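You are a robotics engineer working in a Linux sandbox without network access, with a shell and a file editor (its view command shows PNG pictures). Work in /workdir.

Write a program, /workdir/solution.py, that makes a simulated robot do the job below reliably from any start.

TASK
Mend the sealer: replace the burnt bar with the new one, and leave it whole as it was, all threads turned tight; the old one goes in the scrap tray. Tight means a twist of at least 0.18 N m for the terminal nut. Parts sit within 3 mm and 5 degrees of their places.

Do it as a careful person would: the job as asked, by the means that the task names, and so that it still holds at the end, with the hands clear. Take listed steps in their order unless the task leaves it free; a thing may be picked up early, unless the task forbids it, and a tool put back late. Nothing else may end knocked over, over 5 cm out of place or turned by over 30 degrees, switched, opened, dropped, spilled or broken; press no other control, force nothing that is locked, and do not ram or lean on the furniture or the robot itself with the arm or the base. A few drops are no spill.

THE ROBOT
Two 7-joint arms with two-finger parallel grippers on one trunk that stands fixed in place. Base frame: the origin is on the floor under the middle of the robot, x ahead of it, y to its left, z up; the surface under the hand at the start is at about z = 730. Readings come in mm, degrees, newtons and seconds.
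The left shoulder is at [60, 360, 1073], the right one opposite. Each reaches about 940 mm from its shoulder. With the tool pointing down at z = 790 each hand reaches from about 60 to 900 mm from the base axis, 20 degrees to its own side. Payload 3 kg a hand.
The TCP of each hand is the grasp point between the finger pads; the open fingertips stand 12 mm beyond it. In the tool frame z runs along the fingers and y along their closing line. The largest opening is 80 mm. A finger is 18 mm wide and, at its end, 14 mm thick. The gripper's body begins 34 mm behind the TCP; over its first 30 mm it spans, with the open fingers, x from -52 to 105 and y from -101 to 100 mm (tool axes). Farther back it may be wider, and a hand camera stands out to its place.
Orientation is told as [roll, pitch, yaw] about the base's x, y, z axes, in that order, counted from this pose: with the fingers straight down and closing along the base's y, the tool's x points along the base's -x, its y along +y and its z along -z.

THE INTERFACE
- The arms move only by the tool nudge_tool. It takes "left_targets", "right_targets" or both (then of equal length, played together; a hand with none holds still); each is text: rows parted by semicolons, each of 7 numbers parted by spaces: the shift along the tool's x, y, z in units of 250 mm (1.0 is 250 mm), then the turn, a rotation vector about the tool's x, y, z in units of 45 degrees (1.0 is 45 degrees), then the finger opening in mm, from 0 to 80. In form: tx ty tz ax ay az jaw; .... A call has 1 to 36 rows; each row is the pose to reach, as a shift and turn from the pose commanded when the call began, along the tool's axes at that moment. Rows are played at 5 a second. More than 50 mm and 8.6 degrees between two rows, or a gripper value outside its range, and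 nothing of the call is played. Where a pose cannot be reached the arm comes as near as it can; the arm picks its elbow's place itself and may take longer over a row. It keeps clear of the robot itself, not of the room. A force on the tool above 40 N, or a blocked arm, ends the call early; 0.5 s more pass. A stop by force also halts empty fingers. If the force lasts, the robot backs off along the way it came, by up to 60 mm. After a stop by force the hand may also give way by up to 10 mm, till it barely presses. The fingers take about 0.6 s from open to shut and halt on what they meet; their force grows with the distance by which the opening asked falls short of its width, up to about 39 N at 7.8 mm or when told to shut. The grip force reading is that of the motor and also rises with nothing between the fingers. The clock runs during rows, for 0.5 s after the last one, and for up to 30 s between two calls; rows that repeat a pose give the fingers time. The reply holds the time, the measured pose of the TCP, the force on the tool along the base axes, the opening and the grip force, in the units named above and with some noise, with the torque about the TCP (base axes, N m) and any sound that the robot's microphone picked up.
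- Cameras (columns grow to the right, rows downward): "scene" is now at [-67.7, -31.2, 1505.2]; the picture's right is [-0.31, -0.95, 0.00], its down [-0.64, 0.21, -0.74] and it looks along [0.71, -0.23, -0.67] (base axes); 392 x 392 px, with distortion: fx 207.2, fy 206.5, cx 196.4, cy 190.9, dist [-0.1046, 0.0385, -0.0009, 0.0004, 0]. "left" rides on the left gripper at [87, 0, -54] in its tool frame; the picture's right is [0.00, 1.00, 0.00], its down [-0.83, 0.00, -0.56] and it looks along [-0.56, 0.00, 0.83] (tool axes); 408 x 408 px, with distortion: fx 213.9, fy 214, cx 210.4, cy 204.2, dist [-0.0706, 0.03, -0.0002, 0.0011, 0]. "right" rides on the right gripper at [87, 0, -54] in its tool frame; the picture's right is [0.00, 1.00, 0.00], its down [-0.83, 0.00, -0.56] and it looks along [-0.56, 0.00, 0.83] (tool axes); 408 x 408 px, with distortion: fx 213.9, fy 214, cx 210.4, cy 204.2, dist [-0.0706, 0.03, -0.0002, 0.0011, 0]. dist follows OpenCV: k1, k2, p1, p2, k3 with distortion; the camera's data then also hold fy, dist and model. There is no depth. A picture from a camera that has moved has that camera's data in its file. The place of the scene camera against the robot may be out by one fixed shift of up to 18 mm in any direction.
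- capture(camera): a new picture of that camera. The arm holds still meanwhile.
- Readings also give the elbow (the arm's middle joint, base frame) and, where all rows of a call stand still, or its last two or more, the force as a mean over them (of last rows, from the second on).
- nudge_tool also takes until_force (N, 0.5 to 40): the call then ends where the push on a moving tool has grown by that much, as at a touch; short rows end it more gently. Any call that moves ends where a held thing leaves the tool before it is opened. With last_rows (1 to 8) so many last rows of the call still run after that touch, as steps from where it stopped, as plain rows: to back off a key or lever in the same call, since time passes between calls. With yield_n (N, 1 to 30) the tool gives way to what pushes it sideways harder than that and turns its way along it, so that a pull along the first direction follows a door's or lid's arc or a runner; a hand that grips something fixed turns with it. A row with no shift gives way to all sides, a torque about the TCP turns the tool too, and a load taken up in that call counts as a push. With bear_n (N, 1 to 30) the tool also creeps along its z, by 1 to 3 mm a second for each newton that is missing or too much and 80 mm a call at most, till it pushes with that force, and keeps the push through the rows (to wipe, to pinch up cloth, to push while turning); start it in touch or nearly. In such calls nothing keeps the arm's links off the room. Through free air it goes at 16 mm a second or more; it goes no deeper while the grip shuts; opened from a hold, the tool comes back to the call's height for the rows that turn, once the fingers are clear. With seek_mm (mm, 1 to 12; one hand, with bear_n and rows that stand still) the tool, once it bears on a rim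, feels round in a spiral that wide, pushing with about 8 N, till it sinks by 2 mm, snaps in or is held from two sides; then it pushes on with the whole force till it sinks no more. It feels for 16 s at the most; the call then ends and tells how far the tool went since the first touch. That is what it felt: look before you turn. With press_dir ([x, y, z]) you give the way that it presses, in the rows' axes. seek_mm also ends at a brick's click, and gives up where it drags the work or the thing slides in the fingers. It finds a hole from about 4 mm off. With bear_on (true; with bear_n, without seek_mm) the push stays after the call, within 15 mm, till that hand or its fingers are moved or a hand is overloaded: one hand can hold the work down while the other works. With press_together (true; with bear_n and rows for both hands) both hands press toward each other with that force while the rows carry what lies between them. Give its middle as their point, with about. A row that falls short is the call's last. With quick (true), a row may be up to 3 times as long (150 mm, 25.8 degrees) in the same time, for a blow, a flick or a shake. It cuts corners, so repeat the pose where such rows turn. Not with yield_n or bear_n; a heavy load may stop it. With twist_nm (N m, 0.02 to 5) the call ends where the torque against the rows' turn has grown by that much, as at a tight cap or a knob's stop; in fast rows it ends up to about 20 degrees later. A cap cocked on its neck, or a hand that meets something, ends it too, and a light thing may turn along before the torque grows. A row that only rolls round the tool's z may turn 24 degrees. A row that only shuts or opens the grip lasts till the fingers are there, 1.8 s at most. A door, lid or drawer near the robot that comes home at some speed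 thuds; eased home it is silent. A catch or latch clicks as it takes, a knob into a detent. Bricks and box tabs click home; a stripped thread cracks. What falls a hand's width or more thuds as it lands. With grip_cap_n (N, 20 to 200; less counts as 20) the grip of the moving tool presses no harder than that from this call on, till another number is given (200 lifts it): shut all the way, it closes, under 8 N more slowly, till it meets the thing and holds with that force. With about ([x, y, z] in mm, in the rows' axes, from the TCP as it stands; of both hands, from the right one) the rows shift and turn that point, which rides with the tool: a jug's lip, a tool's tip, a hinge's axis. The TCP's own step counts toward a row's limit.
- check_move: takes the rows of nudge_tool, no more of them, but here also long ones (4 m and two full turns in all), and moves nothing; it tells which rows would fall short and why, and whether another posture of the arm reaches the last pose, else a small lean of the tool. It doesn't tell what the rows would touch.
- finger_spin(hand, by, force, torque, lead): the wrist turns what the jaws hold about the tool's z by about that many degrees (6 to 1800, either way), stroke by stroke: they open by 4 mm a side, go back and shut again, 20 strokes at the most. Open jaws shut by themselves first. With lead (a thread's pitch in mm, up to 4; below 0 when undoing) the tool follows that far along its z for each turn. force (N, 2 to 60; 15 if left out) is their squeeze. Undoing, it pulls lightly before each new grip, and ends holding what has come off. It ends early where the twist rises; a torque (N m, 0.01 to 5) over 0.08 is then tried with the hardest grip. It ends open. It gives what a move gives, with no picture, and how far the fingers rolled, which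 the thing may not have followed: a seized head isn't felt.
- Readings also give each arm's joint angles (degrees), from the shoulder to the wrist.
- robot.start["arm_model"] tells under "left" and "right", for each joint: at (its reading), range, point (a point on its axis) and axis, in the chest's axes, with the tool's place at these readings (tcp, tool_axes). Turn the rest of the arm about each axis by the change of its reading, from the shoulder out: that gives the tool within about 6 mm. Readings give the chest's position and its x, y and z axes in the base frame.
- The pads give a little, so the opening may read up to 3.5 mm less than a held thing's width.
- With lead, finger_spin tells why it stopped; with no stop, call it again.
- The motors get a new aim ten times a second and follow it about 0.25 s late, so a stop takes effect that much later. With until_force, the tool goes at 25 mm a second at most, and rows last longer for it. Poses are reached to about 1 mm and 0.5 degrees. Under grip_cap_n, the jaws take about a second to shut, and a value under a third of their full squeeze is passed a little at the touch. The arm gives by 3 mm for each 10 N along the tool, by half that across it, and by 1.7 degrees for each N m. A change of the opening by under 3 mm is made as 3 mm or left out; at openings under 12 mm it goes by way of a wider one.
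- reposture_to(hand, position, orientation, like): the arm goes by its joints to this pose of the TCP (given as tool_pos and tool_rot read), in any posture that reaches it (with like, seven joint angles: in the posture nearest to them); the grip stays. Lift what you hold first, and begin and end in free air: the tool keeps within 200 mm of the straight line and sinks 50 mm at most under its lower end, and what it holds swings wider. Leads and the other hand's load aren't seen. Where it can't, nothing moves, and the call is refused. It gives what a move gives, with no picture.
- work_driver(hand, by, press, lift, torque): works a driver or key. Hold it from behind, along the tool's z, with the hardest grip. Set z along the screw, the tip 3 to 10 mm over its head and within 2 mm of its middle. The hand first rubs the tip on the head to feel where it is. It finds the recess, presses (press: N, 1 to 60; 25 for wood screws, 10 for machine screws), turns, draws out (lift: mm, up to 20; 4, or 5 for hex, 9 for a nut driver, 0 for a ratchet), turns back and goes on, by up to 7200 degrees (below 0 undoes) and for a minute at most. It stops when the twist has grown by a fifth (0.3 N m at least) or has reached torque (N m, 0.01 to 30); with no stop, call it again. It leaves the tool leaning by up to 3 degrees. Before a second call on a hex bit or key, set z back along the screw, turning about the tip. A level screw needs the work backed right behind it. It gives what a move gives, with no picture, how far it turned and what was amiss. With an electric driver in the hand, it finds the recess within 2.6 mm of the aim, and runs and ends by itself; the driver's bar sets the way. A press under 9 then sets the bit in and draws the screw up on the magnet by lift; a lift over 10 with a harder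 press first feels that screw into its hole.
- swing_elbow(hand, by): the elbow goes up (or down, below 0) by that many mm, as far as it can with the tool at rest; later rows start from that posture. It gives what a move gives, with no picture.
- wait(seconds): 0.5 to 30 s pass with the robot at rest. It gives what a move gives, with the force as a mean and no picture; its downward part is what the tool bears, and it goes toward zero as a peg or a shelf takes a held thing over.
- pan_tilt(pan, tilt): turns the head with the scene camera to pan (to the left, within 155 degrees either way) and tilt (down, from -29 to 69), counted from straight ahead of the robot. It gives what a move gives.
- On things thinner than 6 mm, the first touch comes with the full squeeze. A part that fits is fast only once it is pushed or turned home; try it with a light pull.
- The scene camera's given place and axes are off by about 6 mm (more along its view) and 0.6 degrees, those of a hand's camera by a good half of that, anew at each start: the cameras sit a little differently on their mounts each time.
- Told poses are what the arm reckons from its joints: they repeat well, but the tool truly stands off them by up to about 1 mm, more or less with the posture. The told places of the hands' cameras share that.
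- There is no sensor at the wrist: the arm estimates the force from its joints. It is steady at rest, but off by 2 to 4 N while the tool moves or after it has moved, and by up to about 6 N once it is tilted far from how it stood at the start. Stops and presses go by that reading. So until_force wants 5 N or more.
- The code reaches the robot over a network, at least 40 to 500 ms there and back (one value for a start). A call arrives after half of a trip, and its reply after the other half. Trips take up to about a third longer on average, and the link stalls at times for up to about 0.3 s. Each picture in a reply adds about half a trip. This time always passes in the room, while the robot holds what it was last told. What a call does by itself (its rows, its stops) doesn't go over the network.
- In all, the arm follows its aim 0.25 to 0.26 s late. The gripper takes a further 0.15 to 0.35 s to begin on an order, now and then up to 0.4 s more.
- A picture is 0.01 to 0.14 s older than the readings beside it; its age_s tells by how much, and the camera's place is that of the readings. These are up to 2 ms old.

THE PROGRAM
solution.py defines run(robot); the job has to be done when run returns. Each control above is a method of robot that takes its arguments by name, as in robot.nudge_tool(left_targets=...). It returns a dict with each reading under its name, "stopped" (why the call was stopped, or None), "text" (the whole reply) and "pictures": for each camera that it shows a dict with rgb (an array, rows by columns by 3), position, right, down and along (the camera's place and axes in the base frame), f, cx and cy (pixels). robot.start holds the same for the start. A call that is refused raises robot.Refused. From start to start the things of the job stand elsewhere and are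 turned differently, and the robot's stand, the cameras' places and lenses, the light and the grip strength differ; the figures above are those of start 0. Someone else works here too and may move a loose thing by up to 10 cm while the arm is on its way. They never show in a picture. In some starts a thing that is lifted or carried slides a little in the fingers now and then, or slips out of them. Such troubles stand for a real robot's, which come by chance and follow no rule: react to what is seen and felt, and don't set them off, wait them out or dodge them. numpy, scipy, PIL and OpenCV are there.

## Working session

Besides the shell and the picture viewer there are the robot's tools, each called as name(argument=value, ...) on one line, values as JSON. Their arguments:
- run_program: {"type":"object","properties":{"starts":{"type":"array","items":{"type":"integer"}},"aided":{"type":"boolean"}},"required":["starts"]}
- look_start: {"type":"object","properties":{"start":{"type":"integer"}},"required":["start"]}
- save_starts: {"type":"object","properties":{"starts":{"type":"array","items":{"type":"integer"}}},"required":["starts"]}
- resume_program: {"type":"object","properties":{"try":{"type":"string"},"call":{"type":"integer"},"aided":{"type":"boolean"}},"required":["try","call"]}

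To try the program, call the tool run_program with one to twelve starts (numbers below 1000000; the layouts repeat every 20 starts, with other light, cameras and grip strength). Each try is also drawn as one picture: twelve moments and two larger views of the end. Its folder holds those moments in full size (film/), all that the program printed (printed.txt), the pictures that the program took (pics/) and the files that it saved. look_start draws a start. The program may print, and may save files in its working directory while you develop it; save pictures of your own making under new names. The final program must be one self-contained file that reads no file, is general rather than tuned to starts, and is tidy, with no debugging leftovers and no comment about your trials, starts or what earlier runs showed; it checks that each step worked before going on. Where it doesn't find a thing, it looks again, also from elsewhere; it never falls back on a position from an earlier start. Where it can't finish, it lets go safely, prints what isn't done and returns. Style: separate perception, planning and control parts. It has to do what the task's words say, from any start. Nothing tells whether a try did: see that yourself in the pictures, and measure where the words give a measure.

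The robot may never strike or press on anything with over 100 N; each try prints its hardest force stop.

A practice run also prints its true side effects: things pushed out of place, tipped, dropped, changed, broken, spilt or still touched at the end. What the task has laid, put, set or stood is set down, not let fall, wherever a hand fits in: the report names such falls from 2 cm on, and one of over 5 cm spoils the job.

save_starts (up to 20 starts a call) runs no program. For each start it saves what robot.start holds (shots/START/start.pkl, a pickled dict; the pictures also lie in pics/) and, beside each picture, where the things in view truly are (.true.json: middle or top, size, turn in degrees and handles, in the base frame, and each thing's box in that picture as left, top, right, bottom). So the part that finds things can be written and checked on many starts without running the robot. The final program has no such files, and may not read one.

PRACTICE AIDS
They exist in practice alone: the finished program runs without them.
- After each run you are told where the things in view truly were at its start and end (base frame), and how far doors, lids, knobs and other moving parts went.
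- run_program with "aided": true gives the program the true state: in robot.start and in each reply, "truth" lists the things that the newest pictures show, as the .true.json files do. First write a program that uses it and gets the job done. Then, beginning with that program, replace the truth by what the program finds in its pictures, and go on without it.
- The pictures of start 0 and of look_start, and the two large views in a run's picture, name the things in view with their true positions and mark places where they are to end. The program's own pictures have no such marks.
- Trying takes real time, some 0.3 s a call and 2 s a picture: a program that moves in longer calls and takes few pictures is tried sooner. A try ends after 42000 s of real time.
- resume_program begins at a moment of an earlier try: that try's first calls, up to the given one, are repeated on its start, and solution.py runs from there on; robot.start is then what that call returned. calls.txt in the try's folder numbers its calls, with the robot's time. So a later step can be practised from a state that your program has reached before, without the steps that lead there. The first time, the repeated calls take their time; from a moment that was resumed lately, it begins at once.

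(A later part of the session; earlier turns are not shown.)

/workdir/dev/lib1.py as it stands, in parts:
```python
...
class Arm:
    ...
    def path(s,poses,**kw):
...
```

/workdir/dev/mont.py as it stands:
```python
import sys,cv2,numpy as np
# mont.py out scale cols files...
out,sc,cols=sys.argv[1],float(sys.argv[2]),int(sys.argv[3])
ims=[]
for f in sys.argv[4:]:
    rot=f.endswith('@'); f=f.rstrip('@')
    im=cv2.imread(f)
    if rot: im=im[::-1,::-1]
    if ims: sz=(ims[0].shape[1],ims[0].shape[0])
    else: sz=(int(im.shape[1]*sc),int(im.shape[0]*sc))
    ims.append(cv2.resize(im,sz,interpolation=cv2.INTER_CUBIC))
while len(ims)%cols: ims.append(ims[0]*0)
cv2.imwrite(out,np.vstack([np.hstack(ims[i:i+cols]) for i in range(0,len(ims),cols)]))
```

View /workdir/v/a.png

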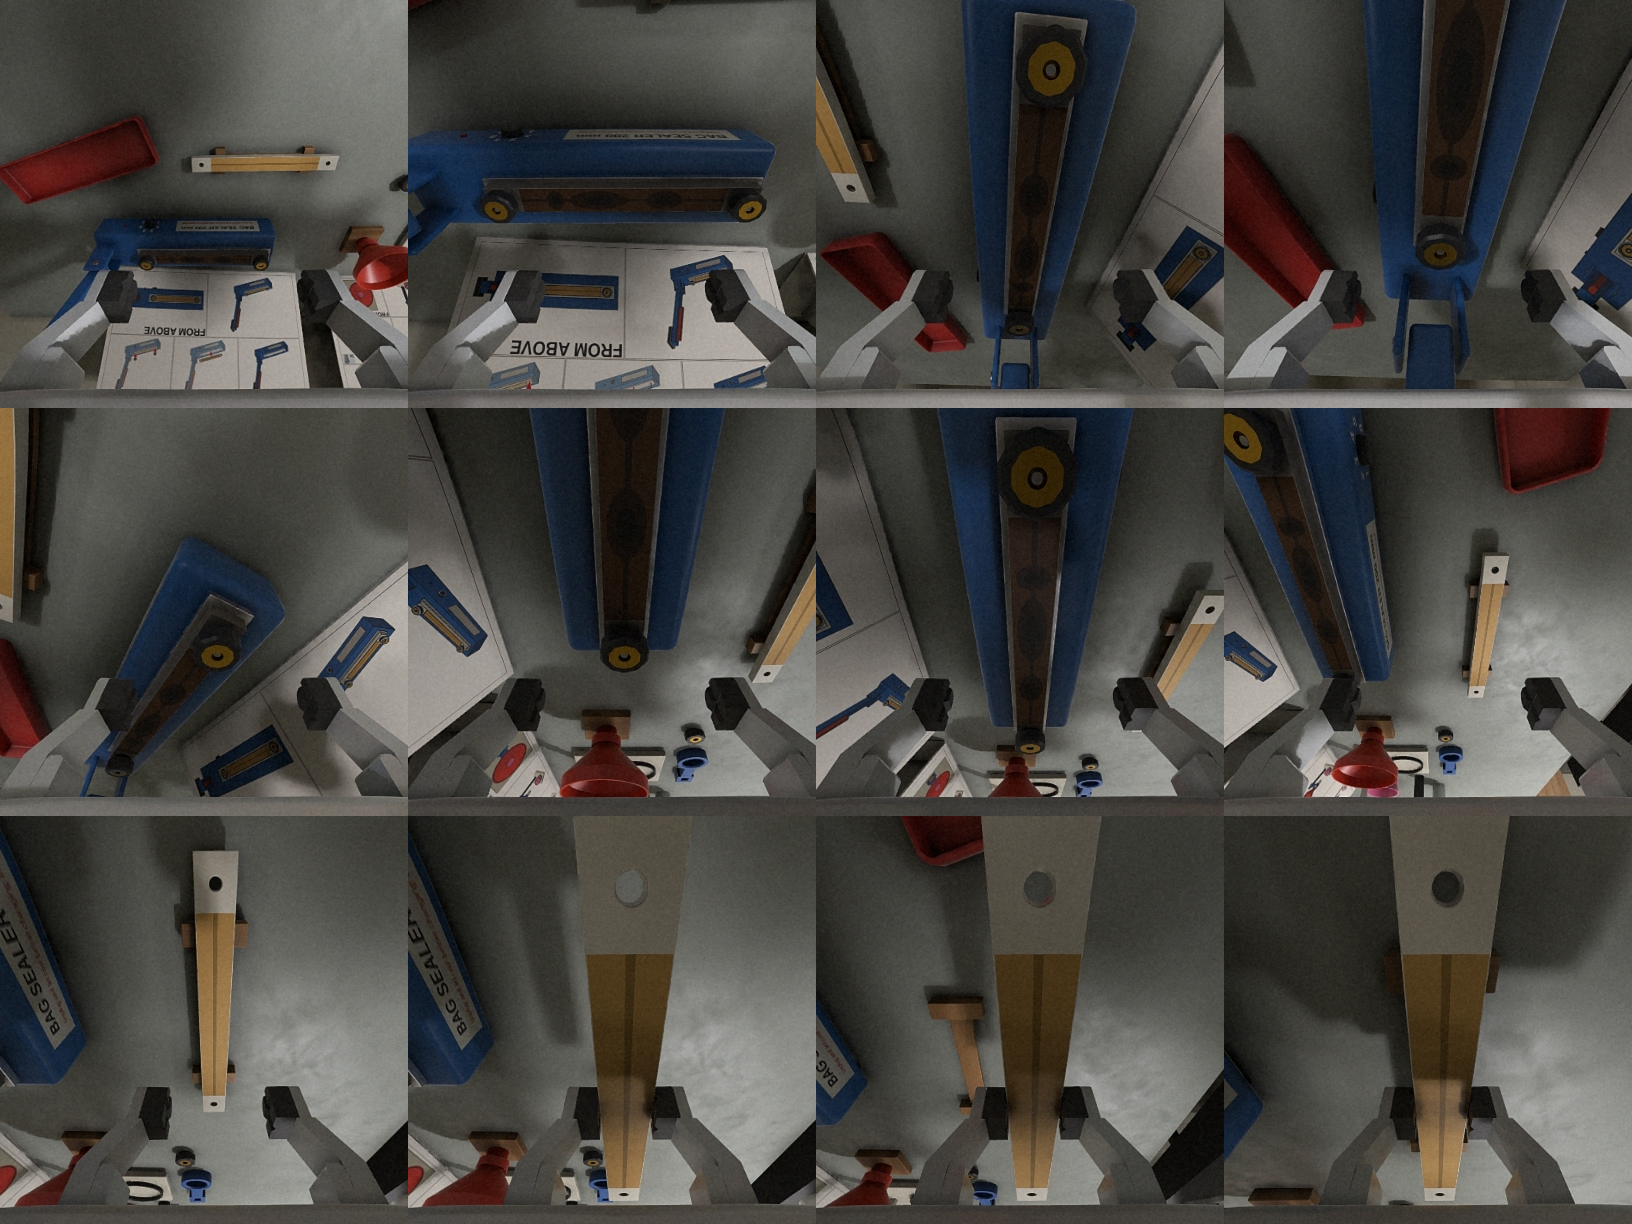

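View /workdir/v/b.png

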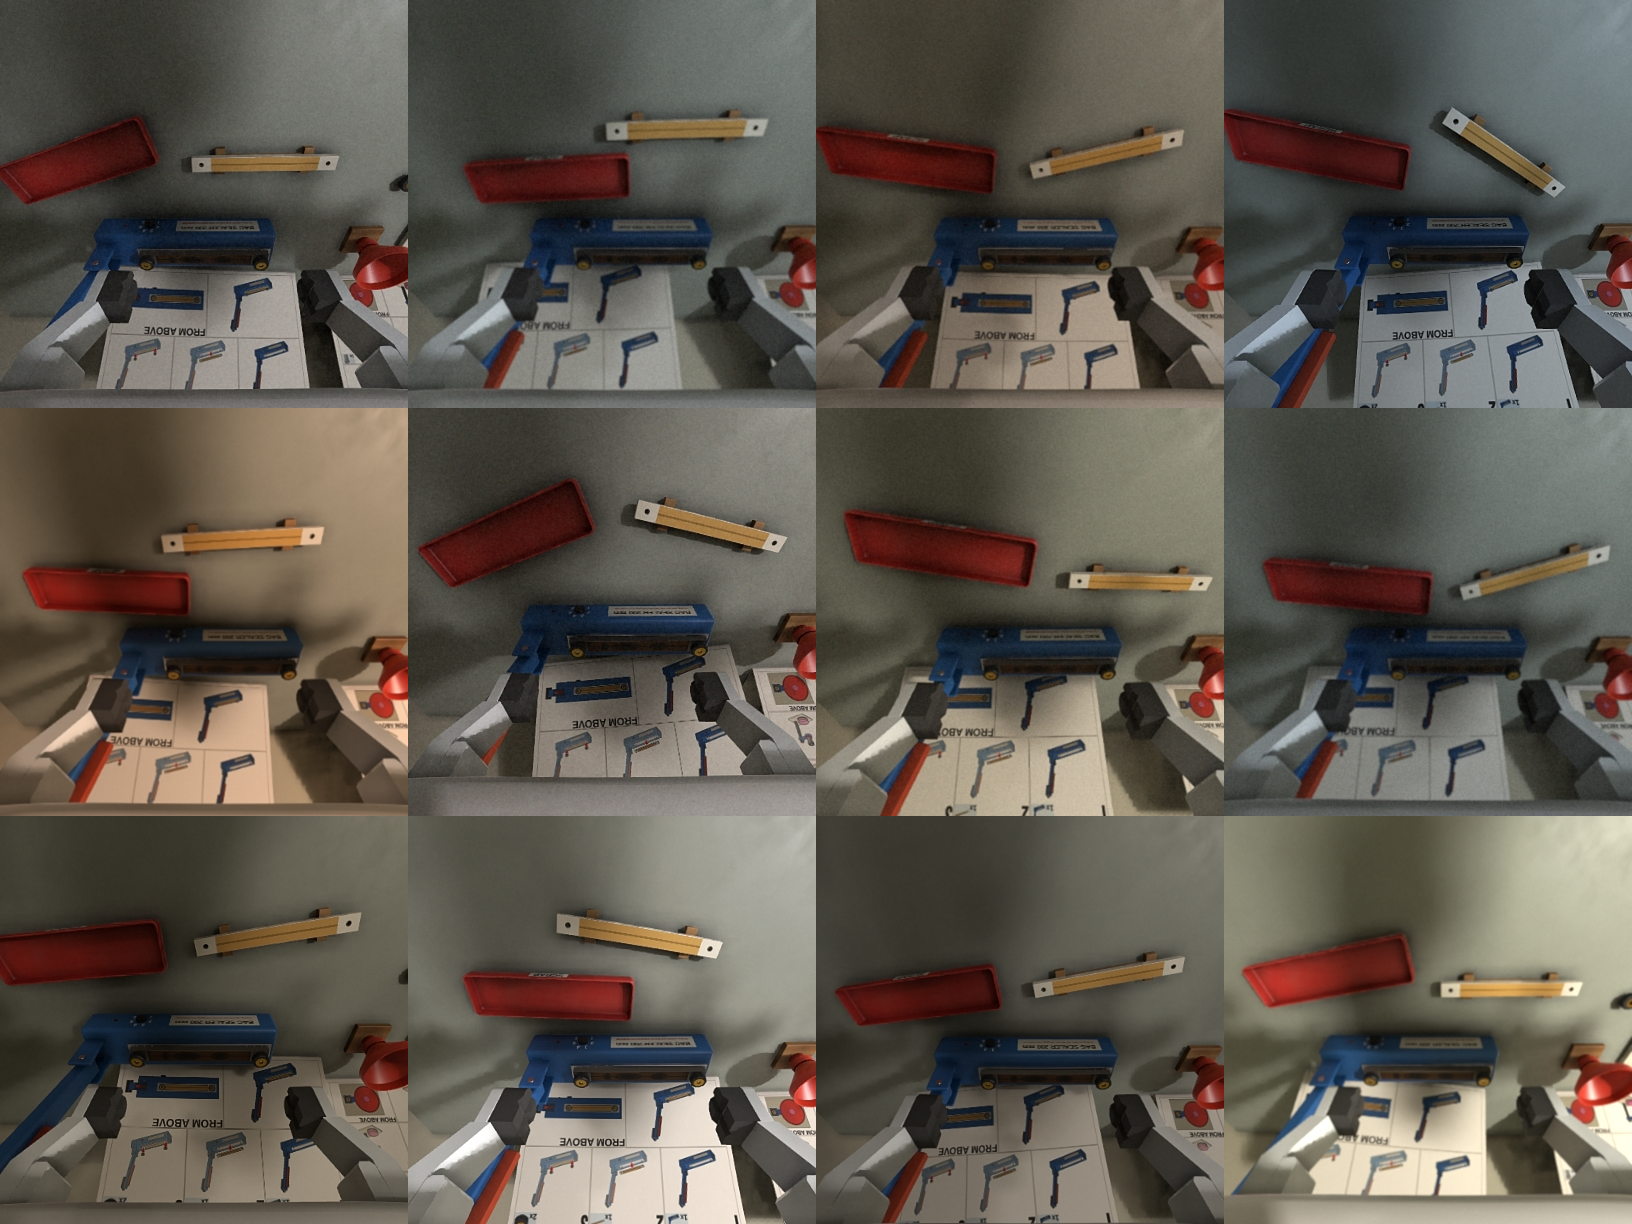

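```bash
cd /workdir && ls runs/010_start0 runs/011_start0 && python3 dev/mont.py v/a.png 1.0 4 runs/010_start0/{off0,up0,park0,off1,up1,park1,bar0,bar1,bar2,bar3}.png runs/011_start0/p{0,1,2,3,4,5}.png
```

```text
runs/010_start0:
bar0.pkl
bar0.png
bar1.pkl
bar1.png
bar2.pkl
bar2.png
bar3.pkl
bar3.png
calls.txt
film
film.png
off0.pkl
off0.png
off1.pkl
off1.png
park0.pkl
park0.png
park1.pkl
park1.png
pics
printed.txt
solution.py
up0.pkl
up0.png
up1.pkl
up1.png

runs/011_start0:
calls.txt
film
film.png
p0.pkl
p0.png
p1.pkl
p1.png
p2.pkl
p2.png
p3.pkl
p3.png
p4.pkl
p4.png
p5.pkl
p5.png
p6.pkl
p6.png
pics
printed.txt
solution.py
```

View /workdir/v/a.png

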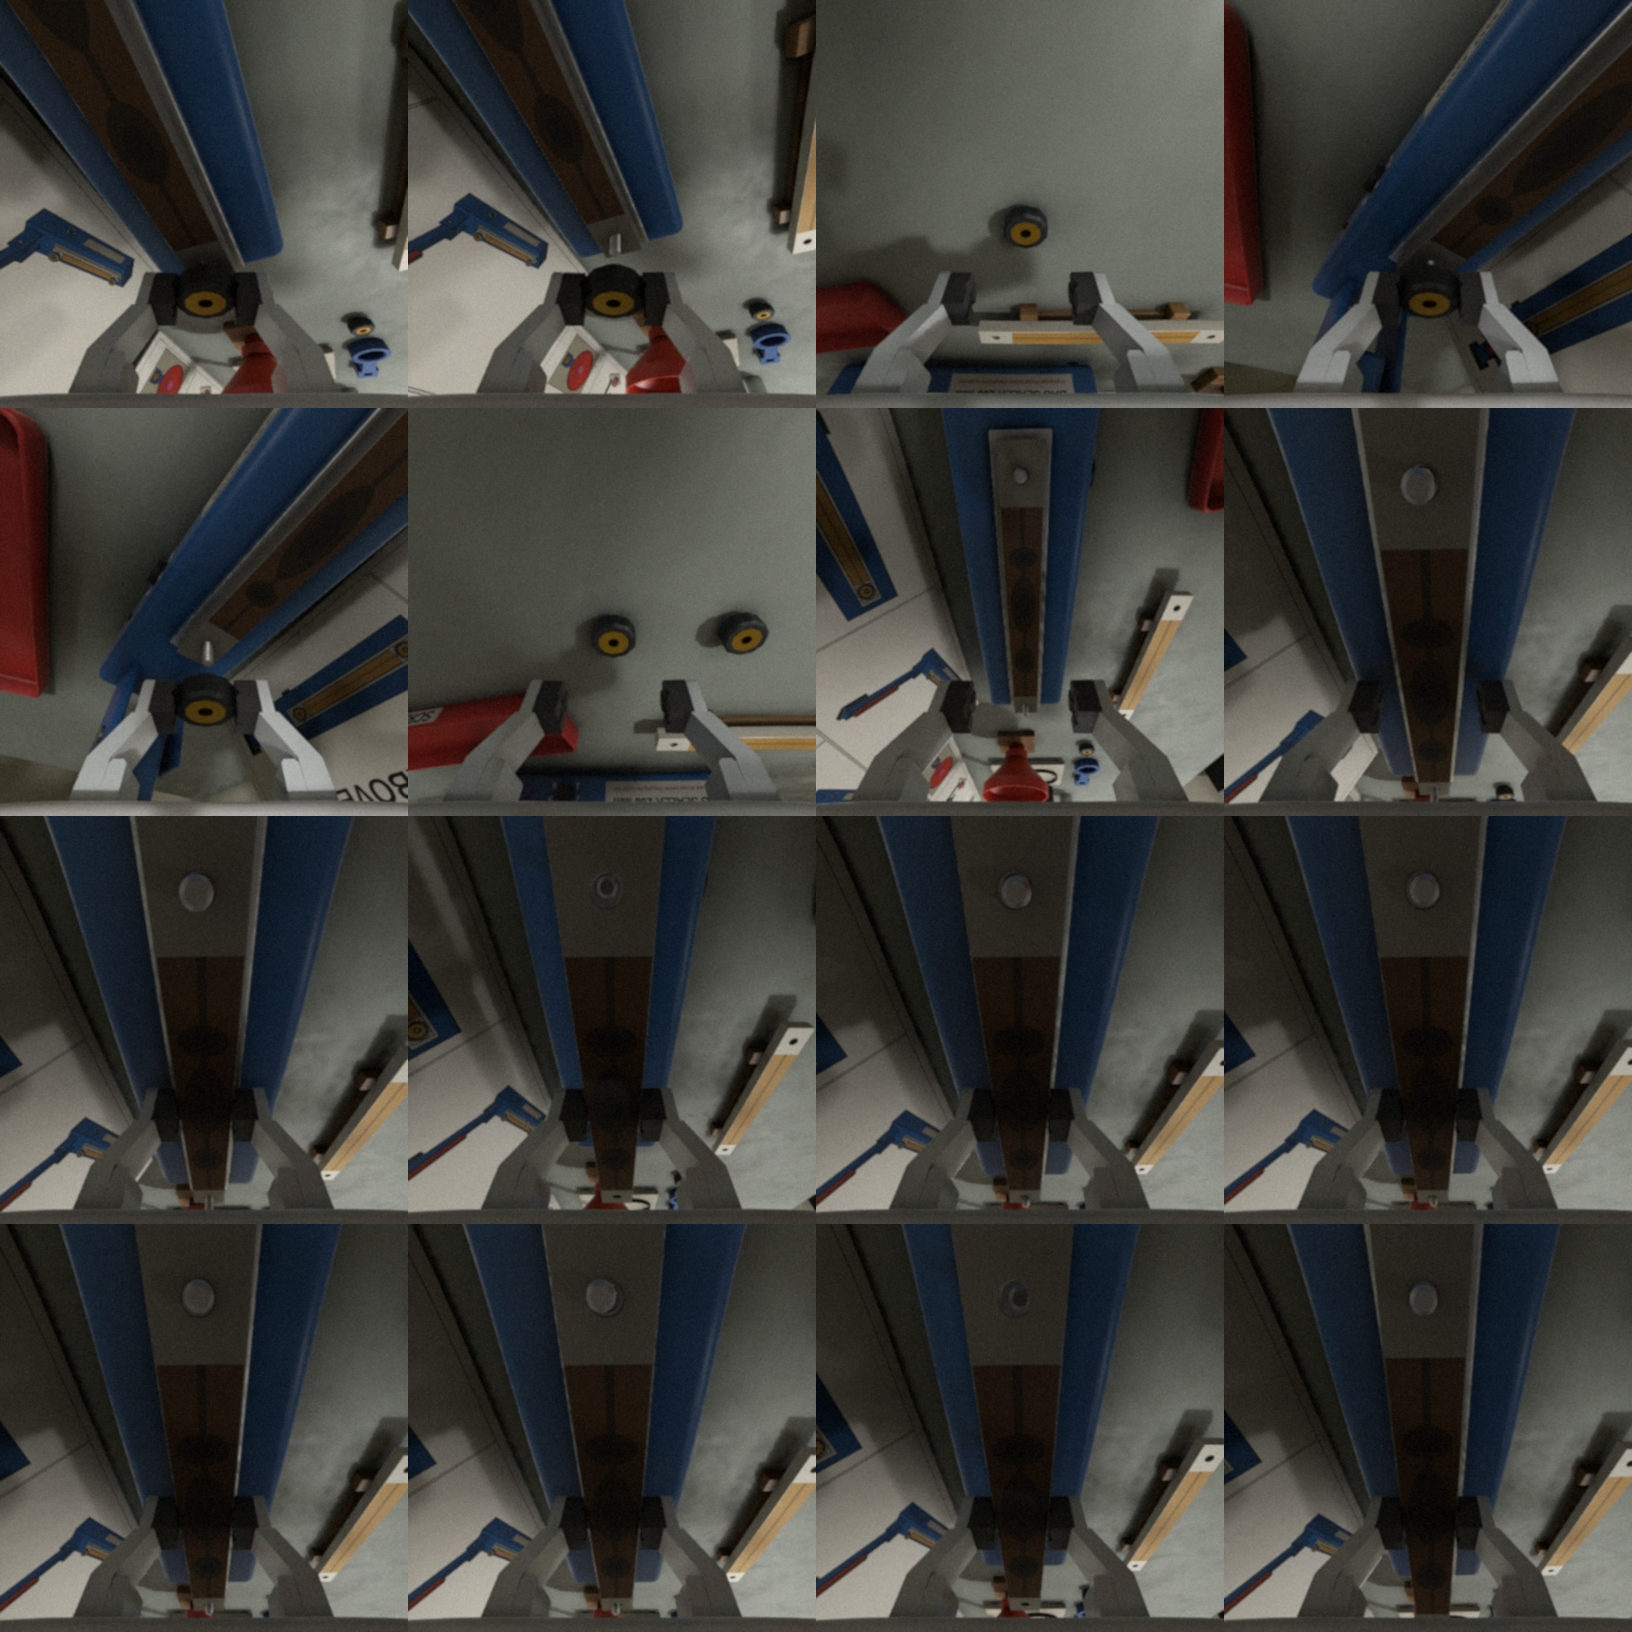

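```bash
cd /workdir && ls runs/012_start4/pics | head -12; cat runs/012_start4/pics/$(ls runs/012_start4/pics | grep -v true | grep json | sed -n 5p); echo; python3 - <<'E'
import json,glob,pickle,numpy as np
for s in range(20):
    T={}
    for f in glob.glob(f'shots/{s}/pics/*.true.json'):
        for t in json.load(open(f))['things']: T.setdefault(t['name'],t)
    st=pickle.load(open(f'shots/{s}/start.pkl','rb'))
    S=np.array(T['bag sealer']['centre'][:2])+[3,36]
    o=lambda n:(tuple((np.array(T[n]['centre'][:2])-S).astype(int).tolist()),T[n]['yaw']) if n in T else None
    print(s,S,'bar',o('new bar'),'tray',o('scrap tray'),'thumb',o('thumb nut'),'L',st['left_tool_pos'],'R',st['right_tool_pos'])
E
```

```text
000_left.json
000_left.png
000_right.json
000_right.png
000_scene.json
000_scene.png
003_right.json
003_right.png
004_scene.json
004_scene.png
006_right.json
006_right.png
{"position": [-64.3, -36.5, 1514.9], "right": [-0.344, -0.939, -0.0001], "down": [-0.5616, 0.2058, -0.8014], "along": [0.7525, -0.2757, -0.5981], "f": 174.5, "cx": 196.4, "cy": 190.9, "fy": 173.9, "dist": [-0.1046, 0.0385, -0.0009, 0.0004, 0], "model": "radial", "age_s": 0.05}
0 [ 688. -145.] bar ((-155, 117), -91.0) tray ((-146, -211), -76.0) thumb ((-120, 365), -90.0) L [483.8, 35.3, 1000.9] R [522.3, -360.0, 1027.5]
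1 [ 688. -145.] bar ((-93, 87), -92.0) tray ((-191, -162), -95.0) thumb ((-120, 365), -90.0) L [678.8, 145.5, 1009.1] R [527.6, -418.3, 1008.3]
2 [ 688. -145.] bar ((-120, 89), -109.0) tray ((-158, -185), -89.0) thumb ((-120, 365), -90.0) L [409.3, 33.0, 1100.6] R [486.3, -368.0, 1089.6]
3 [ 638. -245.] bar ((-131, 105), -94.0) tray ((-146, -167), -73.0) thumb ((-120, 365), -90.0) L [484.6, 23.2, 1046.2] R [406.9, -441.9, 1015.0]
4 [ 688. -195.] bar ((-160, 98), -89.0) tray ((-157, -209), -73.0) thumb ((-120, 365), -90.0) L [610.3, 0.1, 1039.7] R [419.9, -355.3, 1051.9]
5 [ 688. -145.] bar ((-211, 58), -88.0) tray ((-127, -156), -87.0) thumb ((-120, 365), -90.0) L [611.5, 105.1, 1091.8] R [464.0, -372.8, 1000.0]
6 [ 688. -145.] bar ((-173, 84), -75.0) tray ((-159, -220), -99.0) thumb ((-120, 365), -90.0) L [484.6, 24.9, 1105.2] R [548.3, -365.1, 1020.2]
7 [ 688. -145.] bar ((-162, 78), -122.0) tray ((-169, -211), -103.0) thumb ((-120, 365), -90.0) L [482.7, 48.4, 998.7] R [552.7, -401.9, 1099.1]
8 [ 688. -145.] bar ((-211, 8), -86.0) tray ((-122, -207), -93.0) thumb ((-120, 365), -90.0) L [584.2, 35.2, 1092.3] R [517.9, -400.4, 1090.5]
9 [ 638. -145.] bar ((-179, 105), -102.0) tray ((-163, -205), -71.0) thumb ((-120, 365), -90.0) L [532.5, 93.2, 1043.8] R [443.9, -383.2, 1009.8]
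10 [ 688. -145.] bar ((-141, 144), -91.0) tray ((-191, -161), -100.0) thumb ((-120, 365), -90.0) L [480.5, 65.6, 1024.6] R [512.3, -321.4, 1055.8]
11 [ 688. -145.] bar ((-159, 118), -72.0) tray ((-132, -177), -96.0) thumb ((-120, 365), -90.0) L [480.3, 68.3, 1034.2] R [431.8, -353.7, 1006.2]
12 [ 638. -195.] bar ((-180, 110), -80.0) tray ((-152, -186), -86.0) thumb ((-120, 365), -90.0) L [533.8, 22.4, 1078.4] R [393.7, -409.2, 1073.6]
13 [ 688. -145.] bar ((-221, -5), -99.0) tray ((-124, -148), -93.0) thumb ((-120, 365), -90.0) L [519.8, 86.7, 1004.0] R [409.0, -338.3, 1070.0]
14 [ 638. -145.] bar ((-127, 143), -94.0) tray ((-144, -156), -87.0) thumb ((-120, 365), -90.0) L [532.8, 34.8, 1087.6] R [437.5, -324.0, 1006.3]
15 [ 688. -145.] bar ((-168, 90), -78.0) tray ((-130, -214), -82.0) thumb ((-120, 365), -90.0) L [480.0, 69.8, 1025.8] R [392.2, -342.4, 1002.4]
16 [ 688. -145.] bar ((-144, 112), -82.0) tray ((-178, -181), -79.0) thumb ((-120, 365), -90.0) L [541.9, 135.8, 1024.9] R [507.3, -448.3, 1016.8]
17 [ 688. -195.] bar ((-147, 139), -89.0) tray ((-171, -157), -80.0) thumb ((-120, 365), -90.0) L [408.6, 37.9, 1106.1] R [520.5, -413.2, 1030.1]
18 [ 688. -145.] bar ((-139, 116), -96.0) tray ((-165, -191), -99.0) thumb ((-120, 365), -90.0) L [510.6, 95.2, 1064.5] R [499.1, -325.1, 1028.6]
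19 [ 688. -145.] bar ((-221, 24), -102.0) tray ((-114, -140), -87.0) thumb ((-120, 365), -90.0) L [408.5, 45.8, 1099.0] R [469.1, -310.3, 1102.8]
```

```bash
mkdir -p /workdir/src && cd /workdir && cat > src/a_head.py <<'E'
"""Mend the bag sealer: take off both terminal nuts, lay the burnt bar in the scrap tray,
set the new bar on the studs and screw the nuts tight again.

Lengths are in mm, angles in degrees, forces in N. The right arm works, the left one stands aside.
The file has four parts: perception, planning, control, and the job itself.
"""
import itertools

import cv2
import numpy as np
from scipy import ndimage, optimize
from scipy.spatial.transform import Rotation

# Sizes of the parts. Heights on the sealer count from the table.
STUD_SPACING = 200.0
BODY_TOP, BED_TOP, STUD_TOP = 60.0, 64.0, 86.0
BED_LENGTH, BED_WIDTH = 236.0, 30.0
BAR_LENGTH, BAR_WIDTH, BAR_HEIGHT, TAPE_LENGTH = 230.0, 24.0, 10.0, 180.0
NUT_HEIGHT, NUT_WIDTH, RING_RADIUS = 15.0, 27.0, 9.5
NUT_TOP = BED_TOP + BAR_HEIGHT + NUT_HEIGHT
TRAY_LENGTH, TRAY_WIDTH, TRAY_RIM, TRAY_FLOOR, TRAY_WALL = 270.0, 75.0, 22.0, 4.0, 3.0
REST_HEIGHT = 12.0
PITCH = 1.0
TABLE_ROUGHLY = 730.0
FINGERTIP = 12.0

UP = np.array([0.0, 0.0, 1.0])
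FINGERS_DOWN = np.diag([-1.0, 1.0, -1.0])


class Failed(Exception):
    """A step did not work, and trying again did not help."""


def turn(vector):
    """Rotation matrix of a rotation vector in degrees."""
    return Rotation.from_rotvec(np.radians(vector)).as_matrix()


def turn_vector(matrix):
    return np.degrees(Rotation.from_matrix(matrix).as_rotvec())


def spin(yaw):
    return turn([0.0, 0.0, yaw])


def hand_axes(yaw, roll=0.0, pitch=0.0):
    """Tool axes with the fingers down, leant by roll and pitch and then turned by yaw."""
    return Rotation.from_euler('xyz', [roll, pitch, yaw], degrees=True).as_matrix() @ FINGERS_DOWN


def heading(vector):
    return float(np.degrees(np.arctan2(vector[1], vector[0])))


def wrap(angle, period=360.0, about=0.0):
    """The equal angle that lies nearest to `about`."""
    return (angle - about + period / 2) % period - period / 2 + about


def unit(vector):
    return vector / np.linalg.norm(vector, axis=-1, keepdims=True)


def at_height(point, z):
    return np.array([point[0], point[1], z], float)


def apart(a, b):
    """Level distance of two points."""
    return float(np.hypot(a[0] - b[0], a[1] - b[1]))


class Pose:
    """A place and a set of axes (the columns of `axes`)."""

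    def __init__(self, place, axes):
        self.place, self.axes = np.array(place, float), np.array(axes, float)

    def __matmul__(self, other):
        return Pose(self.to_outer(other.place), self.axes @ other.axes)

    def inverse(self):
        return Pose(-self.place @ self.axes, self.axes.T)

    def to_outer(self, points):
        return np.asarray(points, float) @ self.axes.T + self.place

    def to_inner(self, points):
        return (np.asarray(points, float) - self.place) @ self.axes

    def varied(self, change):
        """Shifted along and turned about its own axes by the six numbers of `change`."""
        return self @ Pose(change[:3], turn(change[3:6]))

    def shifted(self, shift):
        return Pose(self.place + shift, self.axes)

    def raised(self, rise):
        return self.shifted(rise * UP)

    @property
    def yaw(self):
        return heading(self.axes[:, 0])

    @property
    def tilt(self):
        return float(np.degrees(np.arccos(np.clip(self.axes[2, 2], -1, 1))))


NO_CHANGE = Pose(np.zeros(3), np.eye(3))
E
cat > dev/data.py <<'E'
import pickle,numpy as np,cv2,sys,glob,json,os
STARTS=[4,5,6,7,8,9,10,11,12,13,15,17]
def load(s,name,run='012'):
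    return pickle.load(open(f'/workdir/runs/{run}_start{s}/{name}.pkl','rb'))
def truth(d,name): return [t for t in d['truth'] or [] if t['name']==name]
def mont(ims,cols,out,sc=1):
    ims=[cv2.resize(i,None,fx=sc,fy=sc,interpolation=cv2.INTER_CUBIC) if sc!=1 else i for i in ims]
    ims=[np.dstack([i]*3) if i.ndim==2 else i for i in ims]
    H=max(i.shape[0] for i in ims);W=max(i.shape[1] for i in ims)
    ims=[np.pad(i,((0,H-i.shape[0]),(0,W-i.shape[1]),(0,0))) for i in ims]
    while len(ims)%cols: ims.append(ims[0]*0)
    cv2.imwrite(out,np.vstack([np.hstack(ims[i:i+cols]) for i in range(0,len(ims),cols)]).clip(0,255).astype(np.uint8)[:,:,::-1])
E
cat > /tmp/t1.py <<'E'
import sys; sys.path.insert(0,'/workdir/dev')
from data import *
exec(open('/workdir/src/a_head.py').read())
def balance(rgb):
    im=cv2.GaussianBlur(rgb.astype(np.float32),(0,0),1.5)[::4,::4].reshape(-1,3)+4
    im=im[(im.min(1)>25)&(im.max(1)<245)]
    c=np.log(im/im[:,1:2])
    g=np.zeros(3)
    for r in (.5,.35,.25,.2):
        g=np.median(c[np.linalg.norm(c-g,axis=1)<r],axis=0)
    return np.exp(g)
def proj(pic,P):
    R=np.array([pic['right'],pic['down'],pic['along']]); q=(np.atleast_2d(P)-pic['position'])@R.T
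    uv,_=cv2.projectPoints(q,np.zeros(3),np.zeros(3),np.array([[pic['f'],0,pic['cx']],[0,pic['fy'],pic['cy']],[0,0,1.]]),np.array(pic['dist'],float)); return uv[:,0]
ims=[]
for s in STARTS:
    print(s,[balance(load(s,n)['pic']['rgb'])[[0,2]].round(2).tolist() for n in ('survey','v1','v2','v3','v6','scene')])
    rgb=load(s,'survey')['pic']['rgb']; b=cv2.GaussianBlur((rgb/balance(rgb)).astype(np.float32),(0,0),.8)+4
    L=np.log(b)
    ims.append(np.dstack([(L[...,0]-L[...,1])*200,(L[...,1]-L[...,2])*200,(L[...,2]-L[...,0])*200]))
mont(ims,4,'/workdir/v/a.png')
E
python3 /tmp/t1.py
```

```text
4 [[1.0, 0.9399999976158142], [1.0099999904632568, 0.9399999976158142], [1.0099999904632568, 0.9300000071525574], [1.0, 0.9200000166893005], [1.0099999904632568, 0.9300000071525574], [1.1200000047683716, 0.8299999833106995]]
5 [[0.9599999785423279, 0.9399999976158142], [0.9700000286102295, 0.949999988079071], [0.9599999785423279, 0.9399999976158142], [0.9700000286102295, 0.9399999976158142], [0.9900000095367432, 0.949999988079071], [0.9800000190734863, 0.9300000071525574]]
6 [[1.0700000524520874, 0.8600000143051147], [1.0700000524520874, 0.8600000143051147], [1.0700000524520874, 0.8500000238418579], [1.0700000524520874, 0.8500000238418579], [1.0800000429153442, 0.8600000143051147], [0.9700000286102295, 0.9399999976158142]]
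7 [[0.9200000166893005, 1.0099999904632568], [0.9200000166893005, 1.0099999904632568], [0.9200000166893005, 0.9900000095367432], [0.9200000166893005, 0.9900000095367432], [0.9200000166893005, 1.0099999904632568], [0.9900000095367432, 0.9700000286102295]]
8 [[1.1799999475479126, 0.7900000214576721], [1.2000000476837158, 0.7900000214576721], [1.1799999475479126, 0.7900000214576721], [1.190000057220459, 0.7799999713897705], [1.190000057220459, 0.800000011920929], [1.0499999523162842, 0.8500000238418579]]
9 [[1.0199999809265137, 0.9200000166893005], [1.0299999713897705, 0.9200000166893005], [1.0399999618530273, 0.9100000262260437], [1.0299999713897705, 0.9100000262260437], [1.0399999618530273, 0.9100000262260437], [1.059999942779541, 0.8899999856948853]]
10 [[1.0299999713897705, 0.8500000238418579], [1.0499999523162842, 0.8500000238418579], [1.0499999523162842, 0.8500000238418579], [1.0399999618530273, 0.8500000238418579], [1.059999942779541, 0.8500000238418579], [1.090000033378601, 0.8399999737739563]]
11 [[0.949999988079071, 0.949999988079071], [0.9700000286102295, 0.949999988079071], [0.9599999785423279, 0.949999988079071], [0.9700000286102295, 0.949999988079071], [0.9800000190734863, 0.949999988079071], [1.0199999809265137, 0.9100000262260437]]
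12 [[1.0499999523162842, 0.8500000238418579], [1.059999942779541, 0.8500000238418579], [1.059999942779541, 0.8399999737739563], [1.059999942779541, 0.8399999737739563], [1.0700000524520874, 0.8500000238418579], [1.0499999523162842, 0.8899999856948853]]
13 [[1.0099999904632568, 0.9200000166893005], [1.0399999618530273, 0.9200000166893005], [1.0299999713897705, 0.9100000262260437], [1.0299999713897705, 0.8999999761581421], [1.0399999618530273, 0.9300000071525574], [1.0299999713897705, 0.8799999952316284]]
15 [[1.0299999713897705, 0.8799999952316284], [1.0399999618530273, 0.8799999952316284], [1.0399999618530273, 0.8799999952316284], [1.0299999713897705, 0.8700000047683716], [1.0499999523162842, 0.8899999856948853], [1.0499999523162842, 0.9200000166893005]]
17 [[1.0199999809265137, 0.8500000238418579], [1.0399999618530273, 0.8399999737739563], [1.0299999713897705, 0.8399999737739563], [1.0399999618530273, 0.8399999737739563], [1.0499999523162842, 0.8500000238418579], [1.0299999713897705, 0.8600000143051147]]
```

View /workdir/v/a.png

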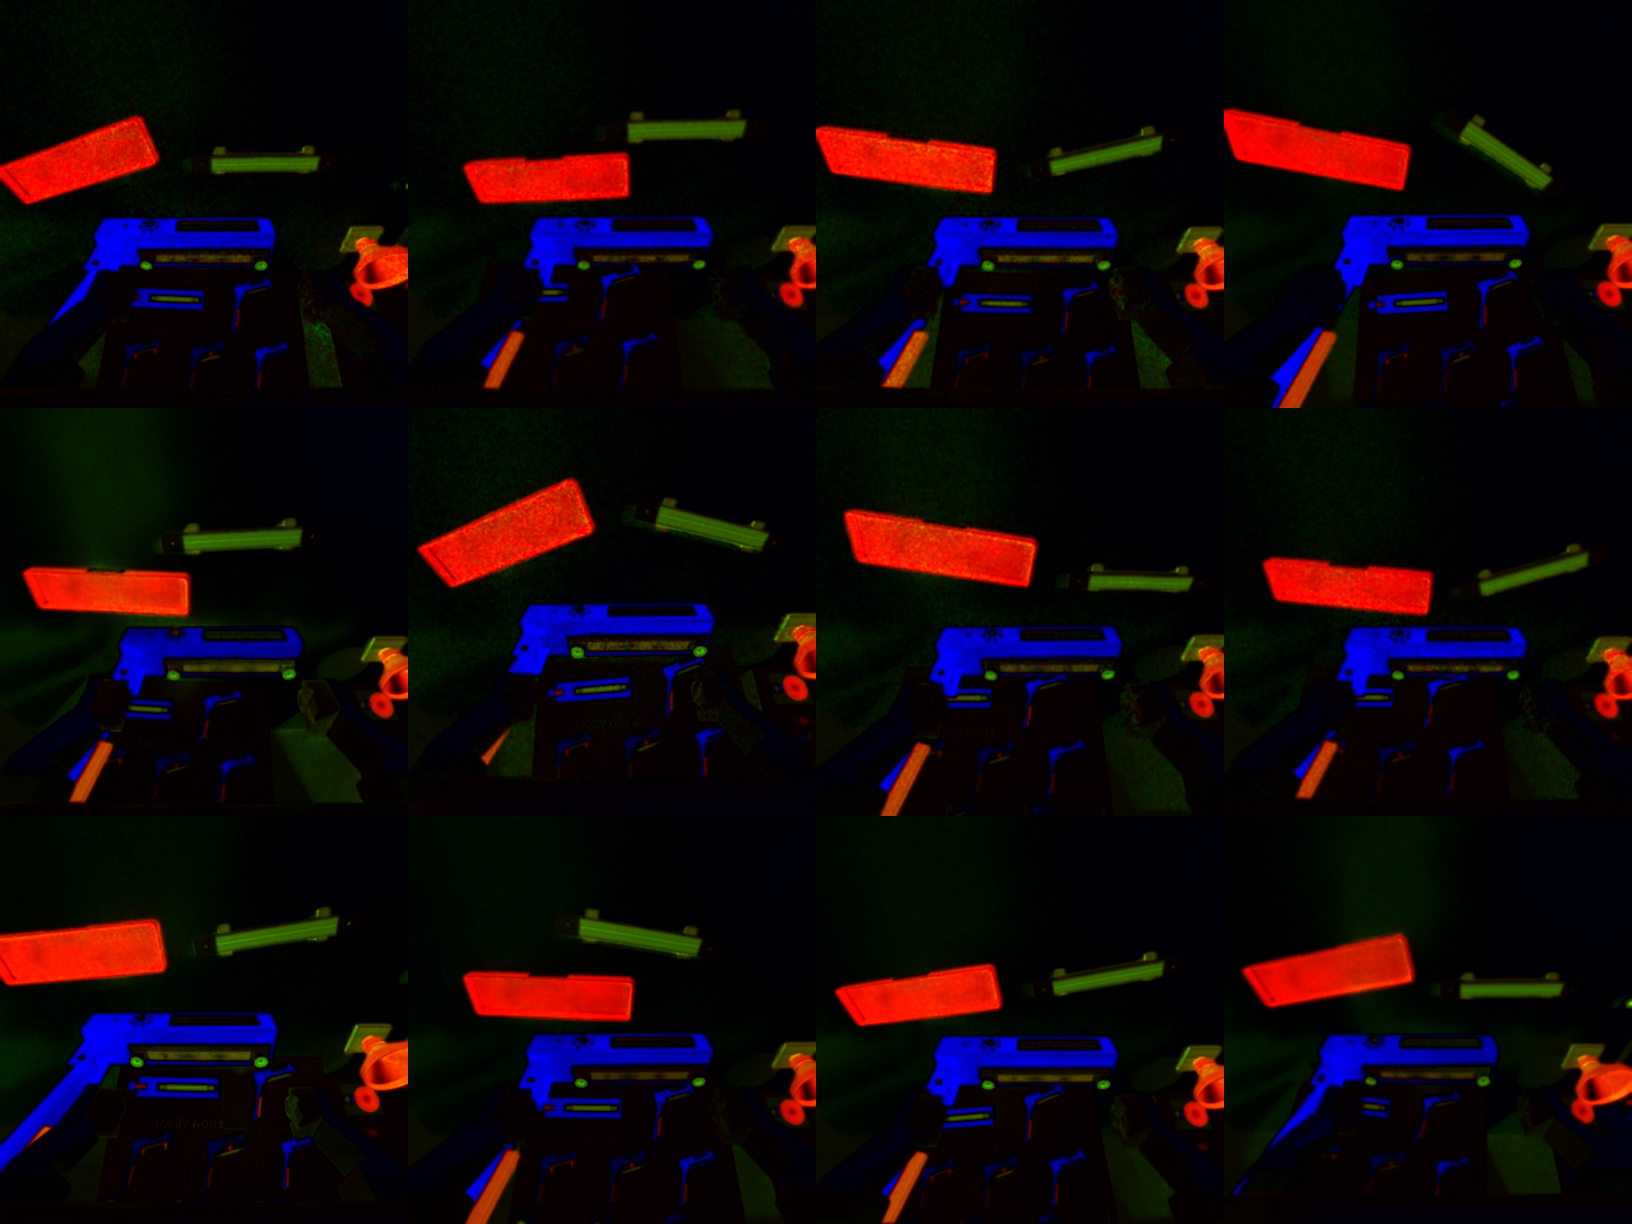

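```bash
cd /workdir && cat > /tmp/t2.py <<'E'
import sys; sys.path.insert(0,'/workdir/dev')
from data import *
def crop(d,u,v,r=50,g=1.0):
    im=d['pic']['rgb'][max(v-r,0):v+r,max(u-r,0):u+r].astype(np.float32); im=255*(im/255*g).clip(0,1)**.8
    return cv2.resize(im,(400,400),interpolation=cv2.INTER_CUBIC)
ims=[crop(load(0,'park0','010'),210,310),crop(load(13,'v7'),270,170),crop(load(13,'survey'),190,115),crop(load(13,'v2'),230,65,60,1.5),
 crop(load(13,'v6'),215,65,60,1.5),crop(load(0,'bar0','010'),205,65,60,2),crop(load(0,'up0','010'),205,285,50,1.5),crop(load(0,'park1','010'),205,228,35,1.5),
 crop(load(13,'v1'),150,205,50,1.5),crop(load(13,'v3'),215,250,50,1.5),crop(load(13,'c01'),215,345,60,1.2),crop(load(13,'survey'),200,175,50,1.2)]
mont(ims,4,'/workdir/v/a.png')
E
python3 /tmp/t2.py
```

```text
(no output)
```

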